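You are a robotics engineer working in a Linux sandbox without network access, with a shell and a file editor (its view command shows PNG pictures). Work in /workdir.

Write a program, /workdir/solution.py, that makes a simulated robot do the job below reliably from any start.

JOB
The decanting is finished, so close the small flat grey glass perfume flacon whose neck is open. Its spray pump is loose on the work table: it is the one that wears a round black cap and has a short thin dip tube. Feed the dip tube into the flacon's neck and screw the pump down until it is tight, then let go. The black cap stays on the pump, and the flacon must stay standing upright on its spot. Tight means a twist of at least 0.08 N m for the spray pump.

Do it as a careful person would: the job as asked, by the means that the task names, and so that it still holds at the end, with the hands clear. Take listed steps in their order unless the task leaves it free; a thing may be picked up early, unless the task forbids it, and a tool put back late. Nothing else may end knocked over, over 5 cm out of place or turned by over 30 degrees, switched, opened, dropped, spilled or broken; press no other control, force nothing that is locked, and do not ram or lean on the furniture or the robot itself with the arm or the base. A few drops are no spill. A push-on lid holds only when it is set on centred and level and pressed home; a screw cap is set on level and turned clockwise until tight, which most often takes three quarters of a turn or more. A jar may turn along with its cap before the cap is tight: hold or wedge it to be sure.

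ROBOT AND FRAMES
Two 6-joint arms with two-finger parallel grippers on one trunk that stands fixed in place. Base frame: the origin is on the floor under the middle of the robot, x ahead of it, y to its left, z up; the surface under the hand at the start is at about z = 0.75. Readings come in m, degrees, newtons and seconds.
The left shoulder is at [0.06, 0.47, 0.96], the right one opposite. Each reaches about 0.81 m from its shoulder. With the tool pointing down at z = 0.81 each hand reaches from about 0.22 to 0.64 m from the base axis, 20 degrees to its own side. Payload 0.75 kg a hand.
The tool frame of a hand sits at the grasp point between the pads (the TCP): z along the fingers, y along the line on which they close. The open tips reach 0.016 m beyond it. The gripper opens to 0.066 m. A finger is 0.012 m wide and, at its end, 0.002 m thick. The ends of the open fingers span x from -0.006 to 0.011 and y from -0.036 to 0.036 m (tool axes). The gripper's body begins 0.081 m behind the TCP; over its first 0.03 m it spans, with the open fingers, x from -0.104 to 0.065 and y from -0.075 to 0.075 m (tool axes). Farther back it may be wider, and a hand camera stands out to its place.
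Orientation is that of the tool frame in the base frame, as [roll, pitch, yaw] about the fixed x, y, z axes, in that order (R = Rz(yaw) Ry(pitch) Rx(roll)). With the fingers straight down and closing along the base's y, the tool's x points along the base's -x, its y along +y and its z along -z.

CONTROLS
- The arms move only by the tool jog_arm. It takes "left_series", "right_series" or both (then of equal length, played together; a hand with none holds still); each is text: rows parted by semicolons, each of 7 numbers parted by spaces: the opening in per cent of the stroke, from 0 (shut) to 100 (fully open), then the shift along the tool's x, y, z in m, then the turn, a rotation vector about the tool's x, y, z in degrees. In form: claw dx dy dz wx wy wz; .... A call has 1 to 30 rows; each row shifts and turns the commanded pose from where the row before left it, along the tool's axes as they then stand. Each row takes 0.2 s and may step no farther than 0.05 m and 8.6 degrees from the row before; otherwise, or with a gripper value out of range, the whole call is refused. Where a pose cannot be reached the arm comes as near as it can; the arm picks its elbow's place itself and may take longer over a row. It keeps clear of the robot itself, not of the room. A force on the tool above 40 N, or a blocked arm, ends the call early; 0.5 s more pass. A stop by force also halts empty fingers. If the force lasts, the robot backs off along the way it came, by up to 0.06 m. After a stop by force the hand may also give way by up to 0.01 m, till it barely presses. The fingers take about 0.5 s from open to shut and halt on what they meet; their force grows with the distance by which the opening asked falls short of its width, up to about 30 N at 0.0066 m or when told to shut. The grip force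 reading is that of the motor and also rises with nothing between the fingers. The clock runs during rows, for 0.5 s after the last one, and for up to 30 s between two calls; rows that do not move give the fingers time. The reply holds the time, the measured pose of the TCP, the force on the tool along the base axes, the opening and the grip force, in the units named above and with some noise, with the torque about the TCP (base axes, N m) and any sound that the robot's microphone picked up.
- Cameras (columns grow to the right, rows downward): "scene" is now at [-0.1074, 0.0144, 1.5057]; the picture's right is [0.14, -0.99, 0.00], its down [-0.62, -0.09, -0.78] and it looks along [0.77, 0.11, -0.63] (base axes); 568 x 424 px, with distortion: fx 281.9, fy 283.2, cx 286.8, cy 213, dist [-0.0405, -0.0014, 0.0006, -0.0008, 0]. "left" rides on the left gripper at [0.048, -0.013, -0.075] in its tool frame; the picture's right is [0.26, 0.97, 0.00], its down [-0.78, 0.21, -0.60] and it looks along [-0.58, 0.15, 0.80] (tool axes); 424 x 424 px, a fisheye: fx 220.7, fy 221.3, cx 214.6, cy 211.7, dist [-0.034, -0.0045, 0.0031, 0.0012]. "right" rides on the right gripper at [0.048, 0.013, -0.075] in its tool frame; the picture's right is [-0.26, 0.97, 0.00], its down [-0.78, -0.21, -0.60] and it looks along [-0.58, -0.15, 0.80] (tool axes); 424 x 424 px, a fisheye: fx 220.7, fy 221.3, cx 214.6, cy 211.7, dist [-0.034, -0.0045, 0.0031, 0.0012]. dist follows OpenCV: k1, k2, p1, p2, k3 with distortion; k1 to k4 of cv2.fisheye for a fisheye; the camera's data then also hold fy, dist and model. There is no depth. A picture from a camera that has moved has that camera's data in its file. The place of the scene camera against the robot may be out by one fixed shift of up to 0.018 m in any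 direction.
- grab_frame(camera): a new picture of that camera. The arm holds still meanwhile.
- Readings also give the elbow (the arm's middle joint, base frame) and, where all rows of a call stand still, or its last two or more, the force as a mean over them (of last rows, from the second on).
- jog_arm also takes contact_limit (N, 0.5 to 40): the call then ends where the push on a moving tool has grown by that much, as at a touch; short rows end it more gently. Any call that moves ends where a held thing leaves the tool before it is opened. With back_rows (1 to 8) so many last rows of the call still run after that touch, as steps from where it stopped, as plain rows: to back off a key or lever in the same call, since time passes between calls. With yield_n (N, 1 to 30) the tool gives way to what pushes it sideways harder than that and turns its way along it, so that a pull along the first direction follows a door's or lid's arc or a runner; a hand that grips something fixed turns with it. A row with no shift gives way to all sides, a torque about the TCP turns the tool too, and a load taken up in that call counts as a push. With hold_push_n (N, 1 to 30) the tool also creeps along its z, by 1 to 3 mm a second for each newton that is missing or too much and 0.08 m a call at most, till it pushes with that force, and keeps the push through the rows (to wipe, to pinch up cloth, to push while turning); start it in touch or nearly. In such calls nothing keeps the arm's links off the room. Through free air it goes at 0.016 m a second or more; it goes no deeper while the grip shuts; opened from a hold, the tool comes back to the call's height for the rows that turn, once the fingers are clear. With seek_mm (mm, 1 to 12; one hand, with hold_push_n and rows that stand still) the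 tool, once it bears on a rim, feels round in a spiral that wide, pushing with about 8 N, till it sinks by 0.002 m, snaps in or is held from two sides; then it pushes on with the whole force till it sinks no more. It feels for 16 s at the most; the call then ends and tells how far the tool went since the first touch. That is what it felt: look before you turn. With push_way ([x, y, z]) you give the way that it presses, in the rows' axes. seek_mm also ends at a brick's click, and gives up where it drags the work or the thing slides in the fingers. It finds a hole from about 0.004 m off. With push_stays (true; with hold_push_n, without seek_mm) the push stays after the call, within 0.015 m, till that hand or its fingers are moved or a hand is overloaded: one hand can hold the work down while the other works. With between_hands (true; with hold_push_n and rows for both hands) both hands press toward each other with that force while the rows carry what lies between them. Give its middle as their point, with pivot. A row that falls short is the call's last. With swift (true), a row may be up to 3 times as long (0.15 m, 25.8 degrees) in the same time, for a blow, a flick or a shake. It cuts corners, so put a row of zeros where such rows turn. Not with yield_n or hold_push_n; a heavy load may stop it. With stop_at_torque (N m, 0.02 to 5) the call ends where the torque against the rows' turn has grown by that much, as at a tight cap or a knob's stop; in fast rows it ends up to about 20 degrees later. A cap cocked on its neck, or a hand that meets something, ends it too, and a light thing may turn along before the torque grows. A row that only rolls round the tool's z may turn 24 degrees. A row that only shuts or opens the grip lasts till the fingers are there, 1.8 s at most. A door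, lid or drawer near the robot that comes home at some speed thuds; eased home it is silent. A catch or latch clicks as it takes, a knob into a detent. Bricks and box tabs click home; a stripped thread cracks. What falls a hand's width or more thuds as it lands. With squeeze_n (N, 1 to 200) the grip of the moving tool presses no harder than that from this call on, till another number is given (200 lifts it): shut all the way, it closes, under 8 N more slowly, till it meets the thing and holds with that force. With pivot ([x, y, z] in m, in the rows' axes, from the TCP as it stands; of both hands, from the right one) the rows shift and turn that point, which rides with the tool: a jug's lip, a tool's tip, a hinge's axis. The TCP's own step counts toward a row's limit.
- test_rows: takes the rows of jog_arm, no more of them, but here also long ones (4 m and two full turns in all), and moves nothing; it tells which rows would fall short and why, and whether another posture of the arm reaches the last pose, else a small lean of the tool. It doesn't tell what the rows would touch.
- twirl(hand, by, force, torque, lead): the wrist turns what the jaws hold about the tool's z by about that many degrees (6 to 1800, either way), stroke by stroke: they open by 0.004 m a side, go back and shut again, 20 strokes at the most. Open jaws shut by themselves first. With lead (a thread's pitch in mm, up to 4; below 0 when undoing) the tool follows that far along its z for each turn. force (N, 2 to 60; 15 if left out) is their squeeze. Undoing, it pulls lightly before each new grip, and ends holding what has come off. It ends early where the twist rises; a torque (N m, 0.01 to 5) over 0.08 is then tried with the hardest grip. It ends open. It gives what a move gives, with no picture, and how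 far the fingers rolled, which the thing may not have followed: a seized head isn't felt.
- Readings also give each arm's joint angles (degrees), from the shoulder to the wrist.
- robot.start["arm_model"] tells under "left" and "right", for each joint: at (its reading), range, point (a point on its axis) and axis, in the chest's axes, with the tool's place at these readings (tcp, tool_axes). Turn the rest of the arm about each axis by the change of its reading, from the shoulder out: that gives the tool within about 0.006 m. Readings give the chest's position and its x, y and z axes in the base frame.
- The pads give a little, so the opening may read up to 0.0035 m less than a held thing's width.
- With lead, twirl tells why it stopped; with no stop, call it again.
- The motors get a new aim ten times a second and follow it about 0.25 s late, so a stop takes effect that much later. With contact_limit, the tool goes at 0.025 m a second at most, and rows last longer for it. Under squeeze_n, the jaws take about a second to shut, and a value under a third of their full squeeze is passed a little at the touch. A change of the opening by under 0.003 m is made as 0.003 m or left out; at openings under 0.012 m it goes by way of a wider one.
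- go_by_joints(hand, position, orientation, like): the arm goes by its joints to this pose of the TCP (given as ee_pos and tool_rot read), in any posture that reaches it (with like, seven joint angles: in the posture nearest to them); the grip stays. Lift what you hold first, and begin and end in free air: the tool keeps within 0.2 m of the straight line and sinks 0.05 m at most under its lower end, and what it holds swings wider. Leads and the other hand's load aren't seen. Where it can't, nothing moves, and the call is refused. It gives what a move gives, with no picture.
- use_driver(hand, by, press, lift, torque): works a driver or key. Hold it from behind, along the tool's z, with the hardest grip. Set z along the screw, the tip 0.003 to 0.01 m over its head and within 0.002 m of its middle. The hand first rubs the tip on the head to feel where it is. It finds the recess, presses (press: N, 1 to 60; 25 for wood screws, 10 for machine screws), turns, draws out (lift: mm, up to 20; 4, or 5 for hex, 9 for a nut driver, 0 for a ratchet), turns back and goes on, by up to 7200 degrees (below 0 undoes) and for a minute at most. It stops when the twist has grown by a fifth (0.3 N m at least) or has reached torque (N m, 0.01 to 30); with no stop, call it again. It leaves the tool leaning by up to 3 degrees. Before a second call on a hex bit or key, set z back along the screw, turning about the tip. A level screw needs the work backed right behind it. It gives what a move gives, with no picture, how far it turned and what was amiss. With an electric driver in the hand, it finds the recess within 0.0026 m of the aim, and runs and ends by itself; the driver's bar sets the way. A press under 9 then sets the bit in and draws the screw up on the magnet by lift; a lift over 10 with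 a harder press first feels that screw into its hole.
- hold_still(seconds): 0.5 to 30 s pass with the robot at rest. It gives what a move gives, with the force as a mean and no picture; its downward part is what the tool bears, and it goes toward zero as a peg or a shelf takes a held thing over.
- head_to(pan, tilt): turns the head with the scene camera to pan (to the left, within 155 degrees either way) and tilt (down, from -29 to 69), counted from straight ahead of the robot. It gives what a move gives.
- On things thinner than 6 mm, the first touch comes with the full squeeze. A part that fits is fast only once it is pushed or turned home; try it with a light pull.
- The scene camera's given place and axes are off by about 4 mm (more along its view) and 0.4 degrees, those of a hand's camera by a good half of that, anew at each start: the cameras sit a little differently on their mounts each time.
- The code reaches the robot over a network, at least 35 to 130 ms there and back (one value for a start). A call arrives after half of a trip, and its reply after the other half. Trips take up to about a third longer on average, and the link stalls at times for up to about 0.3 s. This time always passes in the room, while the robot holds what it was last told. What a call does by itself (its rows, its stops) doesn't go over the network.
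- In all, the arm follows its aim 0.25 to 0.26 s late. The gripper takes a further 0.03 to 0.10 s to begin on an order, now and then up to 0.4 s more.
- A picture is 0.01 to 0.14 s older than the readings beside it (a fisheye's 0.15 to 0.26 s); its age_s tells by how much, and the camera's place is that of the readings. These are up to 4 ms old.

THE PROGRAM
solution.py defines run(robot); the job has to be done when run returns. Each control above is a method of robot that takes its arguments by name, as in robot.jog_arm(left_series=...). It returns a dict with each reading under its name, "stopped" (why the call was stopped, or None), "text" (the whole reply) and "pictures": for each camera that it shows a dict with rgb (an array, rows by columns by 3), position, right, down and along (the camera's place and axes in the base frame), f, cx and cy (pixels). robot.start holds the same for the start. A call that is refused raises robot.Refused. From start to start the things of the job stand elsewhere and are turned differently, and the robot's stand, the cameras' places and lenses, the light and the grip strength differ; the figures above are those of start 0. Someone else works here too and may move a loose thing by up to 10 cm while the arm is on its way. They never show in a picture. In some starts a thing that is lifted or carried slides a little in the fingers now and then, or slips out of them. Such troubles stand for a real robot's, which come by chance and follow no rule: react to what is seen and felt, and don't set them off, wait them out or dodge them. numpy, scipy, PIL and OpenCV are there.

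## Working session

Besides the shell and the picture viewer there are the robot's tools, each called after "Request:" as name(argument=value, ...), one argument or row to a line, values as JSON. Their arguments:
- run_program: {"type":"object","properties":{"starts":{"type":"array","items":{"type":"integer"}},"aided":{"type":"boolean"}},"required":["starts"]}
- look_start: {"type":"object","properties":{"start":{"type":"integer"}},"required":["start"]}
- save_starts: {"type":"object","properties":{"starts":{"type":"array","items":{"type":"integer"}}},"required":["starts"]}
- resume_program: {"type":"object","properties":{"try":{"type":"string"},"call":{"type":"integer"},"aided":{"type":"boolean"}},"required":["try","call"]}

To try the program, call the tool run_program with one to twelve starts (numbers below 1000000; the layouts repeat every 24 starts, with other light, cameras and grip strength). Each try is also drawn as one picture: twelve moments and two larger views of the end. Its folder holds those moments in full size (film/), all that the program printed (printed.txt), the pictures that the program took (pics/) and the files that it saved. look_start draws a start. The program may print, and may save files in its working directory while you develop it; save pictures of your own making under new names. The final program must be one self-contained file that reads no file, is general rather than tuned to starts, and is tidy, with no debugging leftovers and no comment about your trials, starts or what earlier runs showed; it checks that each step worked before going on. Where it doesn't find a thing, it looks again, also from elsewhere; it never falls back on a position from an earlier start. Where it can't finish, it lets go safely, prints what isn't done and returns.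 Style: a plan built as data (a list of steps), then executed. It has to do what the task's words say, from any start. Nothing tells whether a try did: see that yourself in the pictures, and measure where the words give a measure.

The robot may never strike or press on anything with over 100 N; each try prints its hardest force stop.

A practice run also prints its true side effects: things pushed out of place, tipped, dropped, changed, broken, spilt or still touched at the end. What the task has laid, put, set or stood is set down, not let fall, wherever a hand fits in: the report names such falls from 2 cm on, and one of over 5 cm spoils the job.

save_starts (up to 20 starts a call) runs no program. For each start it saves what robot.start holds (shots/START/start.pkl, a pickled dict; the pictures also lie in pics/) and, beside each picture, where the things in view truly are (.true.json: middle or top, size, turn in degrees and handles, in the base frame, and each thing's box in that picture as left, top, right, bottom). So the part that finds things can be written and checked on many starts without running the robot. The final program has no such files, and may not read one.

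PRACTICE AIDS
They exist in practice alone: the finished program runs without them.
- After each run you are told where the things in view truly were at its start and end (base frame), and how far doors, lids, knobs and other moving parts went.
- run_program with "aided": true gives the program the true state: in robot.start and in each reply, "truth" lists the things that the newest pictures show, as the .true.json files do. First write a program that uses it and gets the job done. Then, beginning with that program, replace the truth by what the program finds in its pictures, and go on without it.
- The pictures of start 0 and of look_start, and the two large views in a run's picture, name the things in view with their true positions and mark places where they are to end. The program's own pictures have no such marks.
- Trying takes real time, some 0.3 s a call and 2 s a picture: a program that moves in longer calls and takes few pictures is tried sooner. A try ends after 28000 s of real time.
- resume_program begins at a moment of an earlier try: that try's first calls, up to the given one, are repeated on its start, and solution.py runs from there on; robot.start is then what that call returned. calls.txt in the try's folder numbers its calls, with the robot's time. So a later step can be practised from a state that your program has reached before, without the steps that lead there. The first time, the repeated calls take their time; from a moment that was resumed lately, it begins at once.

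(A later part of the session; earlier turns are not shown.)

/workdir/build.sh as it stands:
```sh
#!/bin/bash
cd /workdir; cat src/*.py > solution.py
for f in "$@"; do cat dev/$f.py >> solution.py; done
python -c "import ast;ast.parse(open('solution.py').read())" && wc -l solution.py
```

Request:
run_program(
  starts=[2,8,10,13,14,21],
  aided=true,
)

```text
start 2: the program ran to its end; ended at 424 s after 273 calls; force stops 0; side effects: none; picture: runs/081_start2/film.png
truly, at the start (base frame, m): small perfume flacon middle [0.291, -0.074, 0.776], turned -40.0 degrees; round flacon cap middle [0.474, 0.02, 0.76], turned -114.0 degrees; test tube middle [0.598, 0.092, 0.832], turned 90.0 degrees; test tube middle [0.596, 0.067, 0.832], turned 90.0 degrees; test tube middle [0.6, 0.117, 0.832], turned 90.0 degrees; test tube middle [0.602, 0.142, 0.832], turned 90.0 degrees; test tube middle [0.603, 0.167, 0.832], turned 90.0 degrees; square sample cap middle [0.631, 0.14, 0.842], turned 86.0 degrees; square sample cap middle [0.632, 0.165, 0.838], turned 98.0 degrees; test tube rack middle [0.613, 0.104, 0.786], turned 86.0 degrees; dropper cap middle [0.646, -0.001, 0.806], turned 125.0 degrees; flacon cap middle [0.583, -0.071, 0.764], turned 84.0 degrees; dropper cap middle [0.666, 0.034, 0.804], turned 120.0 degrees; dropper bottle middle [0.646, -0.001, 0.785], turned 125.0 degrees; toner cap middle [0.601, -0.264, 0.918], turned 178.0 degrees; dropper bottle middle [0.666, 0.034, 0.783], turned 120.0 degrees
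truly, at the end (base frame, m): small perfume flacon middle [0.301, -0.073, 0.776], turned -36.0 degrees; large storage basket middle [0.476, 0.482, 0.83], turned 89.0 degrees; lettered box lid middle [0.472, -0.504, 0.778], turned 91.0 degrees; toner cap middle [0.601, -0.264, 0.918], turned 178.0 degrees; flat gift box middle [0.472, -0.504, 0.77], turned 91.0 degrees; round flacon cap middle [0.301, -0.073, 0.809], turned 16.0 degrees; toner bottle middle [0.601, -0.264, 0.835], turned 178.0 degrees; slim glass vial middle [0.631, 0.364, 0.819], turned 88.0 degrees; slim glass vial middle [0.63, 0.346, 0.819], turned 88.0 degrees; slim glass vial middle [0.633, 0.383, 0.819], turned 88.0 degrees; sample cap middle [0.633, -0.239, 0.815], turned 90.0 degrees; test tube middle [0.603, 0.167, 0.832], turned 90.0 degrees; flacon cap middle [0.579, -0.179, 0.764], turned 93.0 degrees; test tube middle [0.602, 0.142, 0.832], turned 90.0 degrees; white-capped sample tube middle [0.633, -0.239, 0.781], turned 90.0 degrees
done: the pump is tight on the flacon

start 8: the program ran to its end; ended at 428 s after 294 calls; force stops 0; side effects: none; picture: runs/081_start8/film.png
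truly, at the start (base frame, m): small perfume flacon middle [0.387, -0.036, 0.776], turned -102.0 degrees; toner cap middle [0.601, -0.264, 0.918], turned 178.0 degrees; toner bottle middle [0.601, -0.264, 0.835], turned 178.0 degrees; flacon cap middle [0.579, -0.179, 0.764], turned 93.0 degrees; sample cap middle [0.633, -0.239, 0.815], turned 90.0 degrees; round flacon cap middle [0.474, 0.02, 0.76], turned -114.0 degrees; flacon cap middle [0.583, -0.071, 0.764], turned 84.0 degrees; wide sample cap middle [0.658, -0.26, 0.813], turned 90.0 degrees; white-capped sample tube middle [0.633, -0.239, 0.781], turned 90.0 degrees; green perfume flacon middle [0.631, -0.176, 0.764], turned 93.0 degrees; test tube middle [0.602, 0.142, 0.832], turned 90.0 degrees; test tube middle [0.6, 0.117, 0.832], turned 90.0 degrees; test tube middle [0.603, 0.167, 0.832], turned 90.0 degrees; test tube middle [0.598, 0.092, 0.832], turned 90.0 degrees; test tube middle [0.596, 0.067, 0.832], turned 90.0 degrees; dropper cap middle [0.647, 0.0, 0.806], turned 125.0 degrees
truly, at the end (base frame, m): small perfume flacon middle [0.398, -0.039, 0.776], turned -104.0 degrees; large storage basket middle [0.476, 0.482, 0.83], turned 89.0 degrees; lettered box lid middle [0.472, -0.504, 0.778], turned 91.0 degrees; toner cap middle [0.601, -0.264, 0.918], turned 178.0 degrees; flat gift box middle [0.472, -0.504, 0.77], turned 91.0 degrees; toner bottle middle [0.601, -0.264, 0.835], turned 178.0 degrees; round flacon cap middle [0.398, -0.039, 0.809], turned 172.0 degrees; slim glass vial middle [0.631, 0.365, 0.819], turned 88.0 degrees; slim glass vial middle [0.63, 0.346, 0.819], turned 88.0 degrees; sample cap middle [0.633, -0.239, 0.815], turned 90.0 degrees; test tube middle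 [0.603, 0.167, 0.832], turned 90.0 degrees; flacon cap middle [0.579, -0.179, 0.764], turned 93.0 degrees; test tube middle [0.602, 0.142, 0.832], turned 90.0 degrees; white-capped sample tube middle [0.633, -0.239, 0.781], turned 90.0 degrees; square sample cap middle [0.632, 0.165, 0.838], turned 98.0 degrees; yellow-capped sample tube middle [0.642, -0.261, 0.781], turned 90.0 degrees
done: the pump is tight on the flacon

start 10: the program ran to its end; ended at 403 s after 290 calls; force stops 0; side effects: none; picture: runs/081_start10/film.png
truly, at the start (base frame, m): small perfume flacon middle [0.441, -0.063, 0.776], turned -121.0 degrees; toner cap middle [0.601, -0.264, 0.918], turned 178.0 degrees; round flacon cap middle [0.474, 0.02, 0.76], turned -114.0 degrees; flacon cap middle [0.579, -0.179, 0.764], turned 93.0 degrees; toner bottle middle [0.601, -0.264, 0.835], turned 178.0 degrees; flacon cap middle [0.583, -0.071, 0.764], turned 84.0 degrees; sample cap middle [0.633, -0.239, 0.815], turned 90.0 degrees; test tube middle [0.596, 0.067, 0.832], turned 90.0 degrees; sample cap middle [0.642, -0.261, 0.814], turned 90.0 degrees; white-capped sample tube middle [0.633, -0.239, 0.781], turned 90.0 degrees; dropper cap middle [0.646, -0.001, 0.806], turned 125.0 degrees; green perfume flacon middle [0.631, -0.176, 0.764], turned 93.0 degrees; test tube middle [0.598, 0.092, 0.832], turned 90.0 degrees; black perfume flacon middle [0.636, -0.077, 0.764], turned 84.0 degrees; test tube middle [0.6, 0.117, 0.832], turned 90.0 degrees; test tube middle [0.602, 0.142, 0.832], turned 90.0 degrees
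truly, at the end (base frame, m): small perfume flacon middle [0.446, -0.06, 0.776], turned -128.0 degrees; large storage basket middle [0.476, 0.482, 0.83], turned 89.0 degrees; lettered box lid middle [0.472, -0.504, 0.778], turned 91.0 degrees; toner cap middle [0.601, -0.264, 0.918], turned 178.0 degrees; flat gift box middle [0.472, -0.504, 0.77], turned 91.0 degrees; toner bottle middle [0.601, -0.264, 0.835], turned 178.0 degrees; round flacon cap middle [0.446, -0.06, 0.809], turned -59.0 degrees; slim glass vial middle [0.631, 0.364, 0.819], turned 88.0 degrees; slim glass vial middle [0.63, 0.346, 0.819], turned 88.0 degrees; sample cap middle [0.633, -0.239, 0.815], turned 90.0 degrees; test tube middle [0.603, 0.167, 0.832], turned 90.0 degrees; sample cap middle [0.642, -0.261, 0.814], turned 90.0 degrees; flacon cap middle [0.579, -0.179, 0.764], turned 93.0 degrees; test tube middle [0.602, 0.142, 0.832], turned 90.0 degrees; white-capped sample tube middle [0.633, -0.239, 0.781], turned 90.0 degrees; yellow-capped sample tube middle [0.642, -0.261, 0.781], turned 90.0 degrees
done: the pump is tight on the flacon

start 13: the program ran to its end; ended at 502 s after 336 calls; force stops 0; side effects: none; picture: runs/081_start13/film.png
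truly, at the start (base frame, m): small perfume flacon middle [0.46, -0.119, 0.776], turned 79.0 degrees; toner cap middle [0.601, -0.264, 0.918], turned 178.0 degrees; test tube middle [0.602, 0.142, 0.832], turned 90.0 degrees; test tube middle [0.6, 0.117, 0.832], turned 90.0 degrees; test tube middle [0.603, 0.167, 0.832], turned 90.0 degrees; test tube middle [0.598, 0.092, 0.832], turned 90.0 degrees; spray pump middle [0.451, 0.03, 0.76], turned -114.0 degrees; test tube middle [0.596, 0.067, 0.832], turned 90.0 degrees; round flacon cap middle [0.474, 0.02, 0.76], turned -114.0 degrees; toner bottle middle [0.601, -0.264, 0.835], turned 178.0 degrees; flacon cap middle [0.579, -0.179, 0.764], turned 93.0 degrees; test tube rack middle [0.613, 0.104, 0.786], turned 86.0 degrees; sample cap middle [0.633, -0.239, 0.815], turned 90.0 degrees; flacon cap middle [0.583, -0.071, 0.764], turned 84.0 degrees; white-capped sample tube middle [0.633, -0.239, 0.781], turned 90.0 degrees; green perfume flacon middle [0.631, -0.176, 0.764], turned 93.0 degrees
truly, at the end (base frame, m): small perfume flacon middle [0.45, -0.119, 0.776], turned -108.0 degrees; large storage basket middle [0.476, 0.482, 0.83], turned 89.0 degrees; lettered box lid middle [0.472, -0.504, 0.778], turned 91.0 degrees; toner cap middle [0.601, -0.264, 0.918], turned 178.0 degrees; flat gift box middle [0.472, -0.504, 0.77], turned 91.0 degrees; round flacon cap middle [0.45, -0.119, 0.809], turned 86.0 degrees; spray pump middle [0.45, -0.119, 0.783], turned 94.0 degrees; toner bottle middle [0.601, -0.264, 0.835], turned 178.0 degrees; slim glass vial middle [0.63, 0.346, 0.819], turned 88.0 degrees; slim glass vial middle [0.631, 0.364, 0.819], turned 88.0 degrees; sample cap middle [0.633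, -0.239, 0.815], turned 90.0 degrees; test tube middle [0.603, 0.167, 0.832], turned 90.0 degrees; flacon cap middle [0.579, -0.179, 0.764], turned 93.0 degrees; test tube middle [0.602, 0.142, 0.832], turned 90.0 degrees; white-capped sample tube middle [0.633, -0.239, 0.781], turned 90.0 degrees; yellow-capped sample tube middle [0.642, -0.261, 0.781], turned 90.0 degrees
truly, parts that move: silver button slides from 0 (shut) to 3 (open) mm: -0 at the start, -0 to -0 on the way, -0 at the end
done: the pump is tight on the flacon

start 14: the program ran to its end; ended at 402 s after 271 calls; force stops 0; side effects: none; picture: runs/081_start14/film.png
truly, at the start (base frame, m): small perfume flacon middle [0.43, -0.06, 0.776], turned -81.0 degrees; round flacon cap middle [0.524, -0.03, 0.76], turned -114.0 degrees; test tube middle [0.653, 0.117, 0.832], turned 90.0 degrees; test tube middle [0.652, 0.092, 0.832], turned 90.0 degrees; test tube middle [0.65, 0.067, 0.832], turned 90.0 degrees; test tube middle [0.648, 0.042, 0.832], turned 90.0 degrees; test tube middle [0.646, 0.017, 0.832], turned 90.0 degrees; large storage basket middle [0.526, 0.432, 0.83], turned 89.0 degrees; test tube rack middle [0.663, 0.054, 0.786], turned 86.0 degrees
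truly, at the end (base frame, m): small perfume flacon middle [0.436, -0.063, 0.776], turned -80.0 degrees; large storage basket middle [0.526, 0.432, 0.83], turned 89.0 degrees; sample cap middle [0.565, 0.475, 0.818], turned 90.0 degrees; toner cap middle [0.651, -0.314, 0.918], turned 178.0 degrees; lettered box lid middle [0.522, -0.554, 0.778], turned 91.0 degrees; flat gift box middle [0.522, -0.554, 0.77], turned 91.0 degrees; round flacon cap middle [0.436, -0.063, 0.809], turned 173.0 degrees; toner bottle middle [0.651, -0.314, 0.835], turned 178.0 degrees
done: the pump is tight on the flacon

start 21: the program ran to its end; ended at 395 s after 271 calls; force stops 0; side effects: none; picture: runs/081_start21/film.png
truly, at the start (base frame, m): small perfume flacon middle [0.333, -0.023, 0.776], turned -29.0 degrees; round flacon cap middle [0.474, 0.02, 0.76], turned -114.0 degrees; test tube middle [0.6, 0.117, 0.832], turned 90.0 degrees; test tube middle [0.598, 0.092, 0.832], turned 90.0 degrees; test tube middle [0.602, 0.142, 0.832], turned 90.0 degrees; test tube middle [0.596, 0.067, 0.832], turned 90.0 degrees; toner cap middle [0.601, -0.264, 0.918], turned 178.0 degrees; test tube middle [0.603, 0.167, 0.832], turned 90.0 degrees; test tube rack middle [0.613, 0.104, 0.786], turned 86.0 degrees; toner bottle middle [0.601, -0.264, 0.835], turned 178.0 degrees; flacon cap middle [0.579, -0.179, 0.764], turned 93.0 degrees; dropper cap middle [0.646, -0.001, 0.806], turned 125.0 degrees; flacon cap middle [0.583, -0.071, 0.764], turned 84.0 degrees; sample cap middle [0.633, -0.239, 0.815], turned 90.0 degrees; dropper cap middle [0.666, 0.034, 0.804], turned 120.0 degrees; white wiping cloth middle [0.475, 0.42, 0.754], its own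 corners [[0.538, 0.363, 0.754], [0.521, 0.492, 0.754], [0.412, 0.477, 0.754], [0.43, 0.348, 0.755]], 100% lying open
truly, at the end (base frame, m): small perfume flacon middle [0.331, -0.017, 0.776], turned -30.0 degrees; large storage basket middle [0.476, 0.482, 0.83], turned 89.0 degrees; lettered box lid middle [0.472, -0.504, 0.778], turned 91.0 degrees; toner cap middle [0.601, -0.264, 0.918], turned 178.0 degrees; flat gift box middle [0.472, -0.504, 0.77], turned 91.0 degrees; toner bottle middle [0.601, -0.264, 0.835], turned 178.0 degrees; slim glass vial middle [0.63, 0.346, 0.819], turned 88.0 degrees; slim glass vial middle [0.631, 0.364, 0.819], turned 88.0 degrees; round flacon cap middle [0.331, -0.017, 0.809], turned 6.0 degrees; test tube middle [0.603, 0.167, 0.832], turned 90.0 degrees; sample cap middle [0.633, -0.239, 0.815], turned 90.0 degrees; test tube middle [0.602, 0.142, 0.832], turned 90.0 degrees; flacon cap middle [0.579, -0.179, 0.764], turned 93.0 degrees; square sample cap middle [0.632, 0.165, 0.838], turned 98.0 degrees; test tube middle [0.6, 0.117, 0.832], turned 90.0 degrees; white-capped sample tube middle [0.633, -0.239, 0.781], turned 90.0 degrees
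done: the pump is tight on the flacon
```

```bash
cd /workdir && for s in 2 8 10 13 14 21; do echo "=== $s"; awk '/DROPPED/{f=1} f' runs/081_start$s/debug.txt | grep -E "^\s+\[[0-9]+ t|^[a-z]|twist|TEXT|shut" | cut -c1-170 | head -34; done
```

```text
=== 2
setback: forced release
raise the hands
look at the neck
  [128 t=188] right C[296 -72 814] y56 t17 F[291 -74 776] y-40 t0 P[289 -75 790] y56 t17
find the flacon
  [131 t=195] scene C[296 -72 814] y56 t17 F[291 -74 776] y-40 t0 P[289 -75 790] y56 t17
  [133 t=200] left C[296 -72 814] y56 t17 F[291 -74 776] y-40 t0
find the pump
bring the fingers round the cap
  [136 t=209] right C[296 -72 814] y56 t17 F[291 -74 776] y-40 t0
  [140 t=213] right C[296 -72 814] y56 t17 F[291 -74 776] y-40 t0
  [143 t=216] right C[296 -72 814] y56 t17 F[291 -74 776] y-40 t0
  [145 t=220] right C[296 -72 814] y56 t17 F[291 -74 776] y-40 t0
  [148 t=225] right C[296 -72 814] y56 t17 F[291 -74 776] y-40 t0
start the pump on its thread
    shut ('right', 0.02, 27.7, array([ 0.2937, -0.0693,  0.8258]), array([-4.8, -8. ,  0.5]))
  [163 t=248] right C[292 -78 811] y-88 t0 F[292 -78 776] y-33 t0
  [165 t=252] right C[292 -78 811] y-88 t0 F[292 -78 776] y-33 t0
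  [167 t=256] right C[292 -78 811] y-88 t0 F[292 -78 776] y-33 t0
    twist followed -9 spun -9 turned 0 (150, 9)
screw the pump down
    shut ('right', 0.02, 28.1, array([ 0.2896, -0.0788,  0.8271]), array([ 0.7,  1.1, -0.3]))
  [181 t=282] right C[292 -78 810] y122 t0 F[292 -78 776] y-33 t0
    twist followed 1 spun -8 turned 0 (150, 9)
    shut ('right', 0.02, 27.8, array([ 0.2887, -0.0772,  0.8214]), array([-4.1, -6.8, -0.7]))
  [192 t=304] right C[292 -78 809] y-27 t0 F[292 -78 776] y-33 t0
    twist followed -2 spun -10 turned 149 (150, 9)
    shut ('right', 0.0203, 28.3, array([ 0.2908, -0.0743,  0.8222]), array([ 6.6, 10. ,  0. ]))
  [206 t=328] right C[293 -76 809] y-155 t0 F[293 -76 776] y-34 t0
    twist followed 2 spun -8 turned 301 (np.float64(129.44827981625917), 9)
check that the pump is home
    shut ('right', 0.0203, 28.2, array([ 0.2901, -0.0756,  0.8213]), array([-4. , -5.9, -0.1]))
  [218 t=345] right C[292 -79 809] y143 t0 F[292 -79 776] y-39 t0
    twist followed 7 spun -1 turned 428 (98, 17, Speed(step=14, pace=3.0))
=== 8
setback: forced release
raise the hands
look at the neck
  [148 t=201] left C[392 -35 814] y-137 t17 F[387 -36 776] y-102 t0 P[385 -37 790] y-137 t17
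bring the fingers round the cap
  [151 t=209] right C[392 -35 814] y-137 t17 F[387 -36 776] y-102 t0
  [153 t=211] right C[392 -35 814] y-137 t17 F[387 -36 776] y-102 t0
  [158 t=216] right C[392 -35 814] y-137 t17 F[387 -36 776] y-102 t0
  [161 t=221] right C[392 -35 814] y-137 t17 F[387 -36 776] y-102 t0
  [164 t=226] right C[392 -35 814] y-137 t17 F[387 -36 776] y-102 t0
start the pump on its thread
    shut ('right', 0.0205, 33.1, array([ 0.3905, -0.0279,  0.8277]), array([2.2, 3.1, 0.4]))
  [182 t=252] right C[391 -40 810] y78 t0 F[391 -40 776] y-116 t0
  [184 t=255] right C[391 -40 810] y78 t0 F[391 -40 776] y-116 t0
  [186 t=259] right C[391 -40 810] y78 t0 F[391 -40 776] y-116 t0
    twist followed 13 spun 13 turned 0 (150, 9)
screw the pump down
    shut ('right', 0.0202, 33.2, array([ 0.3883, -0.0357,  0.8248]), array([-10.3, -12.1,   0.1]))
  [201 t=285] right C[390 -40 809] y-70 t0 F[390 -40 776] y-117 t0
    twist followed 4 spun 17 turned 0 (150, 9)
    shut ('right', 0.02, 32.8, array([ 0.388 , -0.0329,  0.8208]), array([-3.8, -5.9, -0.5]))
  [213 t=307] right C[389 -39 809] y142 t0 F[389 -39 776] y-126 t0
    twist followed 8 spun 25 turned 146 (150, 9)
    shut ('right', 0.02, 33.2, array([ 0.3862, -0.0333,  0.8215]), array([ 5.1,  7.2, -0.2]))
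  [228 t=332] right C[390 -39 809] y2 t0 F[390 -39 776] y-139 t0
    twist followed 13 spun 39 turned 288 (np.float64(142.27355334448373), 9)
check that the pump is home
    shut ('right', 0.0203, 33.1, array([ 0.389 , -0.0346,  0.8216]), array([2.7, 4.9, 0.4]))
  [242 t=350] right C[390 -40 809] y-71 t0 F[390 -40 776] y-148 t0
    twist followed 10 spun 48 turned 417 (98, 17, Speed(step=14, pace=3.0))
    shut ('right', 0.0202, 33.0, array([ 0.3904, -0.0334,  0.8218]), array([6. , 7.3, 0.4]))
  [256 t=369] right C[391 -38 809] y-162 t0 F[391 -38 776] y-179 t0
    twist followed 28 spun 76 turned 417 (98, 14, Speed(step=14, pace=3.0))
tighten the pump
=== 10
setback: forced release
raise the hands
look at the neck
  [130 t=157] right C[442 -62 815] y-118 t17 F[440 -66 776] y-122 t0 P[440 -68 791] y-118 t17
bring the fingers round the cap
  [132 t=163] right C[442 -62 815] y-118 t17 F[440 -66 776] y-122 t0 P[440 -68 791] y-118 t17
  [137 t=168] right C[442 -62 815] y-118 t17 F[440 -66 776] y-122 t0 P[440 -68 791] y-118 t17
  [141 t=172] right C[442 -62 815] y-118 t17 F[440 -66 776] y-122 t0 P[440 -68 791] y-118 t17
  [143 t=176] right C[442 -62 815] y-118 t17 F[440 -66 776] y-122 t0 P[440 -68 791] y-118 t17
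setback: the right arm cannot reach there
raise the hands
look at the neck
  [149 t=188] left C[442 -62 815] y-118 t17 F[440 -66 776] y-122 t0
bring the fingers round the cap
  [152 t=196] right C[442 -62 815] y-118 t17 F[440 -66 776] y-122 t0
  [155 t=199] right C[442 -62 815] y-118 t17 F[440 -66 776] y-122 t0
  [160 t=204] right C[442 -62 815] y-118 t17 F[440 -66 776] y-122 t0
  [163 t=208] right C[442 -62 815] y-118 t17 F[440 -66 776] y-122 t0
  [166 t=211] right C[442 -62 815] y-118 t17 F[440 -66 776] y-122 t0
start the pump on its thread
    shut ('right', 0.0206, 32.9, array([ 0.4444, -0.0556,  0.8262]), array([14.7, 14.9,  2.7]))
  [182 t=232] right C[444 -66 810] y141 t0 F[444 -66 776] y-122 t0
  [184 t=235] right C[444 -66 810] y141 t0 F[444 -66 776] y-122 t0
  [186 t=239] right C[444 -66 810] y141 t0 F[444 -66 776] y-122 t0
    twist followed 3 spun 3 turned 0 (90, 9)
screw the pump down
    shut ('right', 0.0202, 33.4, array([ 0.4428, -0.065 ,  0.8205]), array([5. , 4.2, 0.2]))
  [198 t=259] right C[443 -71 810] y48 t0 F[443 -71 776] y-126 t0
    twist followed 4 spun 6 turned 0 (90, 9)
    shut ('right', 0.0199, 33.4, array([ 0.4423, -0.0692,  0.8221]), array([3.3, 3. , 0.5]))
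  [210 t=279] right C[444 -61 809] y-43 t0 F[444 -61 776] y-125 t0
    twist followed 0 spun 7 turned 86 (90, 9)
    shut ('right', 0.0199, 33.0, array([ 0.4446, -0.056 ,  0.821 ]), array([-8.2, -7.6,  0.4]))
  [222 t=299] right C[444 -62 809] y-134 t0 F[444 -62 776] y-126 t0
=== 13
setback: forced release
raise the hands
look at the neck
  [127 t=174] right C[ 462 -119  824] y-134 t1 F[ 460 -119  776] y79 t0 P[ 463 -119  799] y-134 t1
bring the fingers round the cap
  [129 t=180] right C[ 462 -119  824] y-134 t1 F[ 460 -119  776] y79 t0 P[ 463 -119  799] y-134 t1
  [132 t=183] right C[ 462 -119  824] y-134 t1 F[ 460 -119  776] y79 t0 P[ 463 -119  799] y-134 t1
  [135 t=186] right C[ 462 -119  824] y-134 t1 F[ 460 -119  776] y79 t0 P[ 463 -119  799] y-134 t1
  [140 t=193] right C[ 462 -119  824] y-134 t1 F[ 460 -119  776] y79 t0 P[ 463 -119  799] y-134 t1
  [144 t=199] right C[ 462 -119  824] y-134 t1 F[ 460 -119  776] y79 t0 P[ 463 -119  799] y-134 t1
start the pump on its thread
    shut ('right', 0.0203, 32.8, array([ 0.4617, -0.1163,  0.8323]), array([-3.7, -2.4, -0.1]))
  [162 t=224] right C[ 457 -123  814] y76 t16 F[ 460 -120  776] y78 t0 P[ 461 -118  790] y97 t16
  [164 t=228] right C[ 457 -123  814] y76 t16 F[ 460 -120  776] y78 t0 P[ 461 -118  790] y97 t16
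  [167 t=234] right C[ 457 -123  814] y76 t16 F[ 460 -120  776] y78 t0 P[ 461 -118  790] y97 t16
    twist followed 3 spun 3 turned 0 (150, 9)
screw the pump down
    shut ('right', 0.0201, 32.8, array([ 0.4556, -0.1238,  0.8237]), array([0.2, 1. , 0. ]))
  [182 t=261] right C[ 446 -119  811] y-80 t0 F[ 446 -119  776] y98 t0 P[ 446 -119  786] y-60 t0
    twist followed 162 spun 165 turned 0 (150, 9)
    shut ('right', 0.0, 25.1, array([ 0.4449, -0.1334,  0.8409]), array([-1.9, -0.7, -2. ]))
setback: the fingers missed the cap
raise the hands
look at the neck
  [194 t=277] right C[ 449 -114  811] y-107 t0 F[ 449 -114  776] y88 t0 P[ 449 -114  786] y-86 t0
bring the fingers round the cap
  [196 t=284] right C[ 449 -114  811] y-107 t0 F[ 449 -114  776] y88 t0 P[ 449 -114  786] y-86 t0
  [200 t=288] right C[ 449 -114  811] y-107 t0 F[ 449 -114  776] y88 t0 P[ 449 -114  786] y-86 t0
  [203 t=291] right C[ 449 -114  811] y-107 t0 F[ 449 -114  776] y88 t0 P[ 449 -114  786] y-86 t0
  [205 t=295] right C[ 449 -114  811] y-107 t0 F[ 449 -114  776] y88 t0 P[ 449 -114  786] y-86 t0
  [208 t=300] right C[ 449 -114  811] y-107 t0 F[ 449 -114  776] y88 t0 P[ 449 -114  786] y-86 t0
screw the pump down
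    shut ('right', 0.0199, 33.3, array([ 0.4482, -0.1193,  0.8273]), array([3.7, 2.2, 0.3]))
  [223 t=327] right C[ 453 -114  810] y100 t0 F[ 453 -114  776] y86 t0 P[ 453 -114  785] y120 t0
=== 14
setback: forced release
raise the hands
look at the neck
  [129 t=178] right C[430 -62 811] y-165 t0 F[430 -62 776] y-81 t0 P[430 -62 786] y-165 t0
bring the fingers round the cap
  [131 t=184] right C[430 -62 811] y-165 t0 F[430 -62 776] y-81 t0 P[430 -62 786] y-165 t0
  [134 t=188] right C[430 -62 811] y-165 t0 F[430 -62 776] y-81 t0 P[430 -62 786] y-165 t0
  [139 t=192] right C[430 -62 811] y-165 t0 F[430 -62 776] y-81 t0 P[430 -62 786] y-165 t0
  [143 t=198] right C[430 -62 811] y-165 t0 F[430 -62 776] y-81 t0 P[430 -62 786] y-165 t0
  [147 t=204] right C[430 -62 811] y-165 t0 F[430 -62 776] y-81 t0 P[430 -62 786] y-165 t0
start the pump on its thread
    shut ('right', 0.0205, 33.4, array([ 0.432 , -0.0633,  0.8268]), array([-5.4, -4.7,  0. ]))
  [162 t=226] right C[432 -62 810] y43 t0 F[432 -62 776] y-83 t0 P[432 -62 785] y43 t0
  [165 t=231] right C[432 -62 810] y43 t0 F[432 -62 776] y-83 t0 P[432 -62 785] y43 t0
  [168 t=236] right C[432 -62 810] y43 t0 F[432 -62 776] y-83 t0 P[432 -62 785] y43 t0
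    twist followed 2 spun 2 turned 0 (150, 9)
screw the pump down
    shut ('right', 0.0205, 32.8, array([ 0.4341, -0.0656,  0.8253]), array([15.2, 14.7,  0.9]))
  [184 t=264] right C[435 -61 809] y-109 t0 F[435 -61 776] y-84 t0 P[435 -61 784] y-109 t0
    twist followed 2 spun 4 turned 0 (150, 9)
    shut ('right', 0.0205, 33.2, array([ 0.4334, -0.0647,  0.8189]), array([13.1, 13.2, -0.5]))
  [196 t=287] right C[435 -63 809] y103 t0 F[435 -63 776] y-88 t0 P[435 -63 784] y-159 t0
    twist followed 4 spun 8 turned 148 (150, 9)
    shut ('right', 0.0205, 32.6, array([ 0.4342, -0.0679,  0.8195]), array([-3.8, -2.5, -0.2]))
  [211 t=312] right C[436 -66 809] y-29 t0 F[436 -66 776] y-94 t0 P[436 -66 784] y-165 t0
    twist followed 7 spun 15 turned 295 (np.float64(135.33194642534488), 9)
check that the pump is home
    shut ('right', 0.02, 32.8, array([ 0.4375, -0.0687,  0.8225]), array([5. , 5.2, 0. ]))
  [223 t=330] right C[436 -66 809] y-128 t0 F[436 -66 776] y-122 t0 P[436 -66 783] y154 t0
    twist followed 28 spun 42 turned 423 (98, 17, Speed(step=14, pace=3.0))
tighten the pump
    shut ('right', 0.02, 32.6, array([ 0.4364, -0.0699,  0.8219]), array([17.1, 17.5,  1.9]))
  [234 t=347] right C[436 -67 809] y122 t0 F[436 -67 776] y-131 t0 P[436 -67 783] y145 t0
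    twist followed 7 spun 49 turned 423 (117, 17, Speed(step=9, pace=3.0))
=== 21
setback: forced release
raise the hands
look at the neck
  [136 t=185] right C[329 -20 814] y30 t18 F[333 -23 776] y-29 t0 P[335 -24 791] y30 t18
bring the fingers round the cap
  [138 t=192] right C[329 -20 814] y30 t18 F[333 -23 776] y-29 t0 P[335 -24 791] y30 t18
  [140 t=194] right C[329 -20 814] y30 t18 F[333 -23 776] y-29 t0 P[335 -24 791] y30 t18
  [144 t=198] right C[329 -20 814] y30 t18 F[333 -23 776] y-29 t0 P[335 -24 791] y30 t18
  [147 t=203] right C[329 -20 814] y30 t18 F[333 -23 776] y-29 t0 P[335 -24 791] y30 t18
  [149 t=207] right C[329 -20 814] y30 t18 F[333 -23 776] y-29 t0 P[335 -24 791] y30 t18
start the pump on its thread
    shut ('right', 0.0201, 33.2, array([ 0.3247, -0.0139,  0.8272]), array([ 0.7,  1.3, -0.4]))
  [163 t=228] right C[328 -26 811] y-119 t0 F[328 -26 776] y-39 t0 P[328 -26 786] y-119 t0
  [167 t=234] right C[328 -26 811] y-119 t0 F[328 -26 776] y-39 t0 P[328 -26 786] y-119 t0
  [169 t=238] right C[328 -26 811] y-119 t0 F[328 -26 776] y-39 t0 P[328 -26 786] y-119 t0
    twist followed 8 spun 8 turned 0 (150, 9)
screw the pump down
    shut ('right', 0.0199, 33.2, array([ 0.326 , -0.0224,  0.8238]), array([2.2, 2.1, 0.4]))
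  [184 t=264] right C[326 -29 810] y92 t0 F[326 -29 776] y-35 t0 P[326 -29 785] y92 t0
    twist followed -4 spun 4 turned 0 (150, 9)
    shut ('right', 0.0201, 33.3, array([ 0.3253, -0.0228,  0.8227]), array([-0.3, -0.3,  0.8]))
  [198 t=288] right C[331 -20 809] y-58 t0 F[331 -20 776] y-35 t0 P[331 -20 784] y-57 t0
    twist followed -0 spun 4 turned 154 (150, 9)
    shut ('right', 0.0201, 32.6, array([ 0.3309, -0.0128,  0.8224]), array([ 2.7,  4.5, -0.1]))
  [209 t=308] right C[335 -18 809] y178 t0 F[335 -18 776] y-36 t0 P[335 -18 784] y-104 t0
    twist followed -1 spun 3 turned 304 (np.float64(125.57517554224597), 9)
check that the pump is home
    shut ('right', 0.0201, 32.5, array([ 0.3331, -0.0119,  0.8209]), array([5.1, 9.9, 0.1]))
  [223 t=327] right C[329 -22 809] y88 t0 F[329 -22 776] y-52 t0 P[329 -22 783] y-132 t0
    twist followed 17 spun 20 turned 431 (98, 17, Speed(step=14, pace=3.0))
tighten the pump
    shut ('right', 0.0201, 33.1, array([ 0.3277, -0.0164,  0.8219]), array([-0.4,  0.1,  0.2]))
  [236 t=346] right C[329 -24 809] y-20 t0 F[329 -24 776] y-57 t0 P[329 -24 783] y-136 t0
    twist followed 9 spun 29 turned 431 (117, 17, Speed(step=9, pace=3.0))
```

```bash
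cd /workdir && ./build.sh && ls -d runs/*259* && cat runs/*_start259/printed.txt | head -40 && ls runs/*_start259/pics | grep png | tr '\n' ' ' && cat t_rep.py t_m.py t_p0.py && sed -n 1,12p runs/*_start259/calls.txt | cut -c1-160
```

```text
1842 solution.py
runs/079_start259
raise the hands
look at the neck
find the flacon
find the pump
take the pump to move it
lay the pump within reach
take the pump to feed it
hold the pump over the neck
aim the tube at the mouth
feed the tube into the neck
sink the pump onto the neck
setback: the left arm was stopped: stopped in row 2 (left hand): the held thing left the tool; the commanded pose is now the measured one
raise the hands
look at the neck
find the flacon
find the pump
bring the fingers round the cap
setback: the cap is not to be seen on the flacon
raise the hands
look at the neck
bring the fingers round the cap
start the pump on its thread
setback: the cap is not to be seen on the flacon
raise the hands
look at the neck
find the flacon
find the pump
bring the fingers round the cap
setback: the cap is not to be seen on the flacon
raise the hands
look at the neck
bring the fingers round the cap
setback: the cap is not to be seen on the flacon
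raise the hands
look at the neck
find the flacon
find the pump
setback: the pump is not to be seen on the table
raise the hands
look at the neck
000_left.png 000_right.png 000_scene.png 005_scene.png 007_right.png 012_left.png 014_left.png 018_left.png 021_left.png 024_left.png 051_left.png 055_left.png 056_left.png 060_left.png 077_left.png 083_left.png 087_left.png 090_left.png 094_left.png 107_left.png 111_left.png 116_right.png 117_left.png 120_left.png 121_left.png 122_right.png 127_left.png 128_right.png 131_left.png 132_right.png 139_left.png 140_right.png 141_left.png 142_right.png 150_left.png 151_right.png 169_right.png 173_scene.png 175_right.png 177_right.png 180_right.png 184_right.png 187_right.png 192_right.png 194_right.png 196_right.png 201_right.png 203_right.png 205_right.png 225_right.png 230_right.png 233_scene.png 235_right.png 239_left.png 242_left.png 245_right.png 247_right.png 250_right.png 254_right.png 256_right.png 258_right.png 261_scene.png 263_right.png 265_right.png 267_right.png 270_right.png 273_left.png 275_left.png 277_left.png 281_right.png 283_right.png 286_left.png 290_right.png 292_right.png 295_scene.png 297_right.png 299_right.png 301_right.png 305_left.png 307_left.png 309_left.png 312_right.png 314_right.png 318_left.png 321_right.png 323_right.png 326_scene.png 328_right.png 330_right.png 333_right.png 335_right.png 339_left.png 341_left.png 344_right.png 346_right.png 349_right.png 353_right.png 356_scene.png 358_right.png 360_right.png 362_right.png 364_right.png 366_right.png 371_right.png 374_right.png 376_right.png 379_scene.png 381_right.png 383_right.png 386_left.png 388_left.png 390_left.png 394_right.png 396_right.png 398_right.png 400_right.png 403_right.png 406_right.png 409_scene.png 411_right.png 413_right.png 415_right.png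 417_right.png 419_right.png 421_right.png 425_left.png 428_right.png 430_right.png 433_left.png 436_right.png 438_right.png 442_scene.png 444_right.png 446_right.png 448_right.png 450_right.png 452_right.png 455_left.png 459_right.png 462_left.png 464_left.png 467_right.png from t_feas import *
import glob,io,contextlib
def hview(d,n,mount=0,op=0.066):
    p=pic(d,n); sg=-1 if 'left' in n else 1
    C=np.column_stack([[-0.26*sg,0.97,0],[-0.78,-0.21*sg,-0.60],[-0.58,-0.15*sg,0.80]]); u,_,v=np.linalg.svd(C); C=u@v
    A=np.column_stack([p[k] for k in ('right','down','along')])@C.T; u,_,v=np.linalg.svd(A); A=u@v
    place=np.array(p['position'])-A@[0.048,0.013*sg,-0.075]
    return View(p,(place,A,op),A@(mount*np.ones(3)))
if __name__=='__main__':
  d='runs/075_start243'; job=make(d); m=mounting_error(hview(d,'000_left')); print('mount',m*1e3)
  for sc,h in (('005_scene','007_left'),('011_scene','013_left'),('017_scene','019_left')):
    v0=View(pic(d,sc)); job.table.chart(v0); v=hview(d,h,m); below=np.r_[v.eye[:2],TABLE]; half=1.2*(v.eye[2]-TABLE)
    F=job.table.flacon=search_flacon(v,below,half)[0]; c=job.table.corner.copy(); job.table.align(v0); P=job.pump=search_pump(v,below,half)[0]
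    print('flacon',F.place*1e3,azimuth(F.axes[:,0]),F.score,'pump',P.place*1e3,job.lying()[1],P.score,'shift',(job.table.corner-c)*1e3,'edge',1e3*(0.5+job.table.room(np.array([0.5,0.06]))),'eye',v.eye*1e3)
    grips=choices(range(-50,41,5),(0,180),range(-24,25,8))
    for arm in job.arms:
        places,axes=grip_pose(*job.lying(),*grips); G=[];S_=[];GF=[]
        for hh in (0,HOVER/2,HOVER):
            q=arm.linkage.joints(places+hh*upward(axes),axes); cov=balls(arm,q,PICK_OPENING); S_.append(arm.linkage.slack(q)); G.append(job.table.gap(cov,False)); GF.append((job.table.from_flacon(cov[0])-cov[1]).min(-1))
        S_,G,GF=(np.min(x,0) for x in (S_,G,GF)); k=np.argsort(-np.where(S_>0,np.minimum(G,GF),-1))[:4]
        for i in k: print('  ',arm.side,grips[:,i],'slack %.0f clutter %.1f flacon %.1f'%(S_[i],G[i]*1e3,GF[i]*1e3))
"montage: t_m.py 071_start208:435,108 ... [crop]"
import sys,glob,cv2,numpy as np
ims=[]
for a in sys.argv[1:]:
    d,ns=a.split(':')
    for n in ns.split(','):
        fs=sorted(glob.glob(f'runs/{d}/pics/*.png'))
        f=[x for x in fs if x.split('/')[-1].startswith('%03d'%int(n))][0] if n!='e' else fs[-1]
        im=cv2.imread(f); im=im[:424,:424] if im.shape[1]==424 else im[:,72:496]
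        im=im.copy(); cv2.putText(im,d[4:]+' '+f.split('/')[-1][:-4],(3,14),0,0.5,(0,255,255),1); ims.append(im)
W=min(4,len(ims))
while len(ims)%W: ims.append(np.zeros_like(ims[0]))
cv2.imwrite('m.png',np.vstack([np.hstack(ims[i:i+W]) for i in range(0,len(ims),W)]))
import pickle,glob,numpy as np,cv2
from solution import *
np.set_printoptions(precision=1,suppress=True,linewidth=200)
rows=[]
for s in (1,2,5,8,10,13,14,21):
    LOG,PICS=pickle.load(open(f'runs/080_start{s}/log.pkl','rb'))
    ns=[l['n'] for l in LOG if l['op']=='look']; row=[]
    for n in ns:
        p=PICS[n]; T=p['truth']; cx,cy=View(p).project(T['F'][0]+[0,0,0.026])
        im=np.pad(p['rgb'],((80,80),(80,80),(0,0)))[int(cy)+80-70:int(cy)+80+60,int(cx)+80-65:int(cx)+80+65]; row.append(cv2.resize(im,(170,170),interpolation=cv2.INTER_CUBIC)[...,::-1])
    d=(T['C'][0]-T['F'][0]-[0,0,0.026])*1e3; print(s,d,np.linalg.norm(d).round(1),'tilt',T['C'][2],[PICS[n]['cam'][0] for n in ns])
    rows.append(np.vstack(row))
cv2.imwrite('m2.png',np.hstack(rows))
1 3.2 s jog_arm
2 6.3 s jog_arm
3 7.6 s head_to
4 7.7 s grab_frame
5 11.2 s jog_arm
6 11.3 s grab_frame
7 17.0 s jog_arm
8 22.1 s jog_arm
9 22.3 s grab_frame
10 26.4 s jog_arm
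11 26.5 s grab_frame
12 30.1 s jog_arm
```

```bash
cd /workdir && export OMP_NUM_THREADS=1 && python t_m.py 079_start259:150,151,169,175,177,180,184,187 && sed -n 140,172p runs/079_start259/calls.txt | tr '\n' ';'
```

```text
140 195.1 s jog_arm;141 197.3 s jog_arm;142 197.4 s grab_frame;143 202.3 s jog_arm;144 203.5 s head_to;145 203.7 s grab_frame;146 207.5 s jog_arm;147 207.6 s grab_frame;148 212.2 s jog_arm;149 212.3 s grab_frame;150 214.9 s jog_arm;151 215.0 s grab_frame;152 217.3 s jog_arm;153 218.4 s jog_arm;154 219.4 s jog_arm;155 219.6 s grab_frame;156 223.9 s jog_arm;157 225.0 s jog_arm;158 225.1 s grab_frame;159 227.3 s jog_arm;160 228.6 s jog_arm;161 232.4 s jog_arm;162 232.5 s grab_frame;163 235.8 s jog_arm;164 235.9 s grab_frame;165 238.4 s jog_arm;166 238.6 s grab_frame;167 240.6 s jog_arm;168 241.7 s jog_arm;169 242.7 s jog_arm;170 242.9 s grab_frame;171 246.7 s jog_arm;172 246.8 s grab_frame;
```

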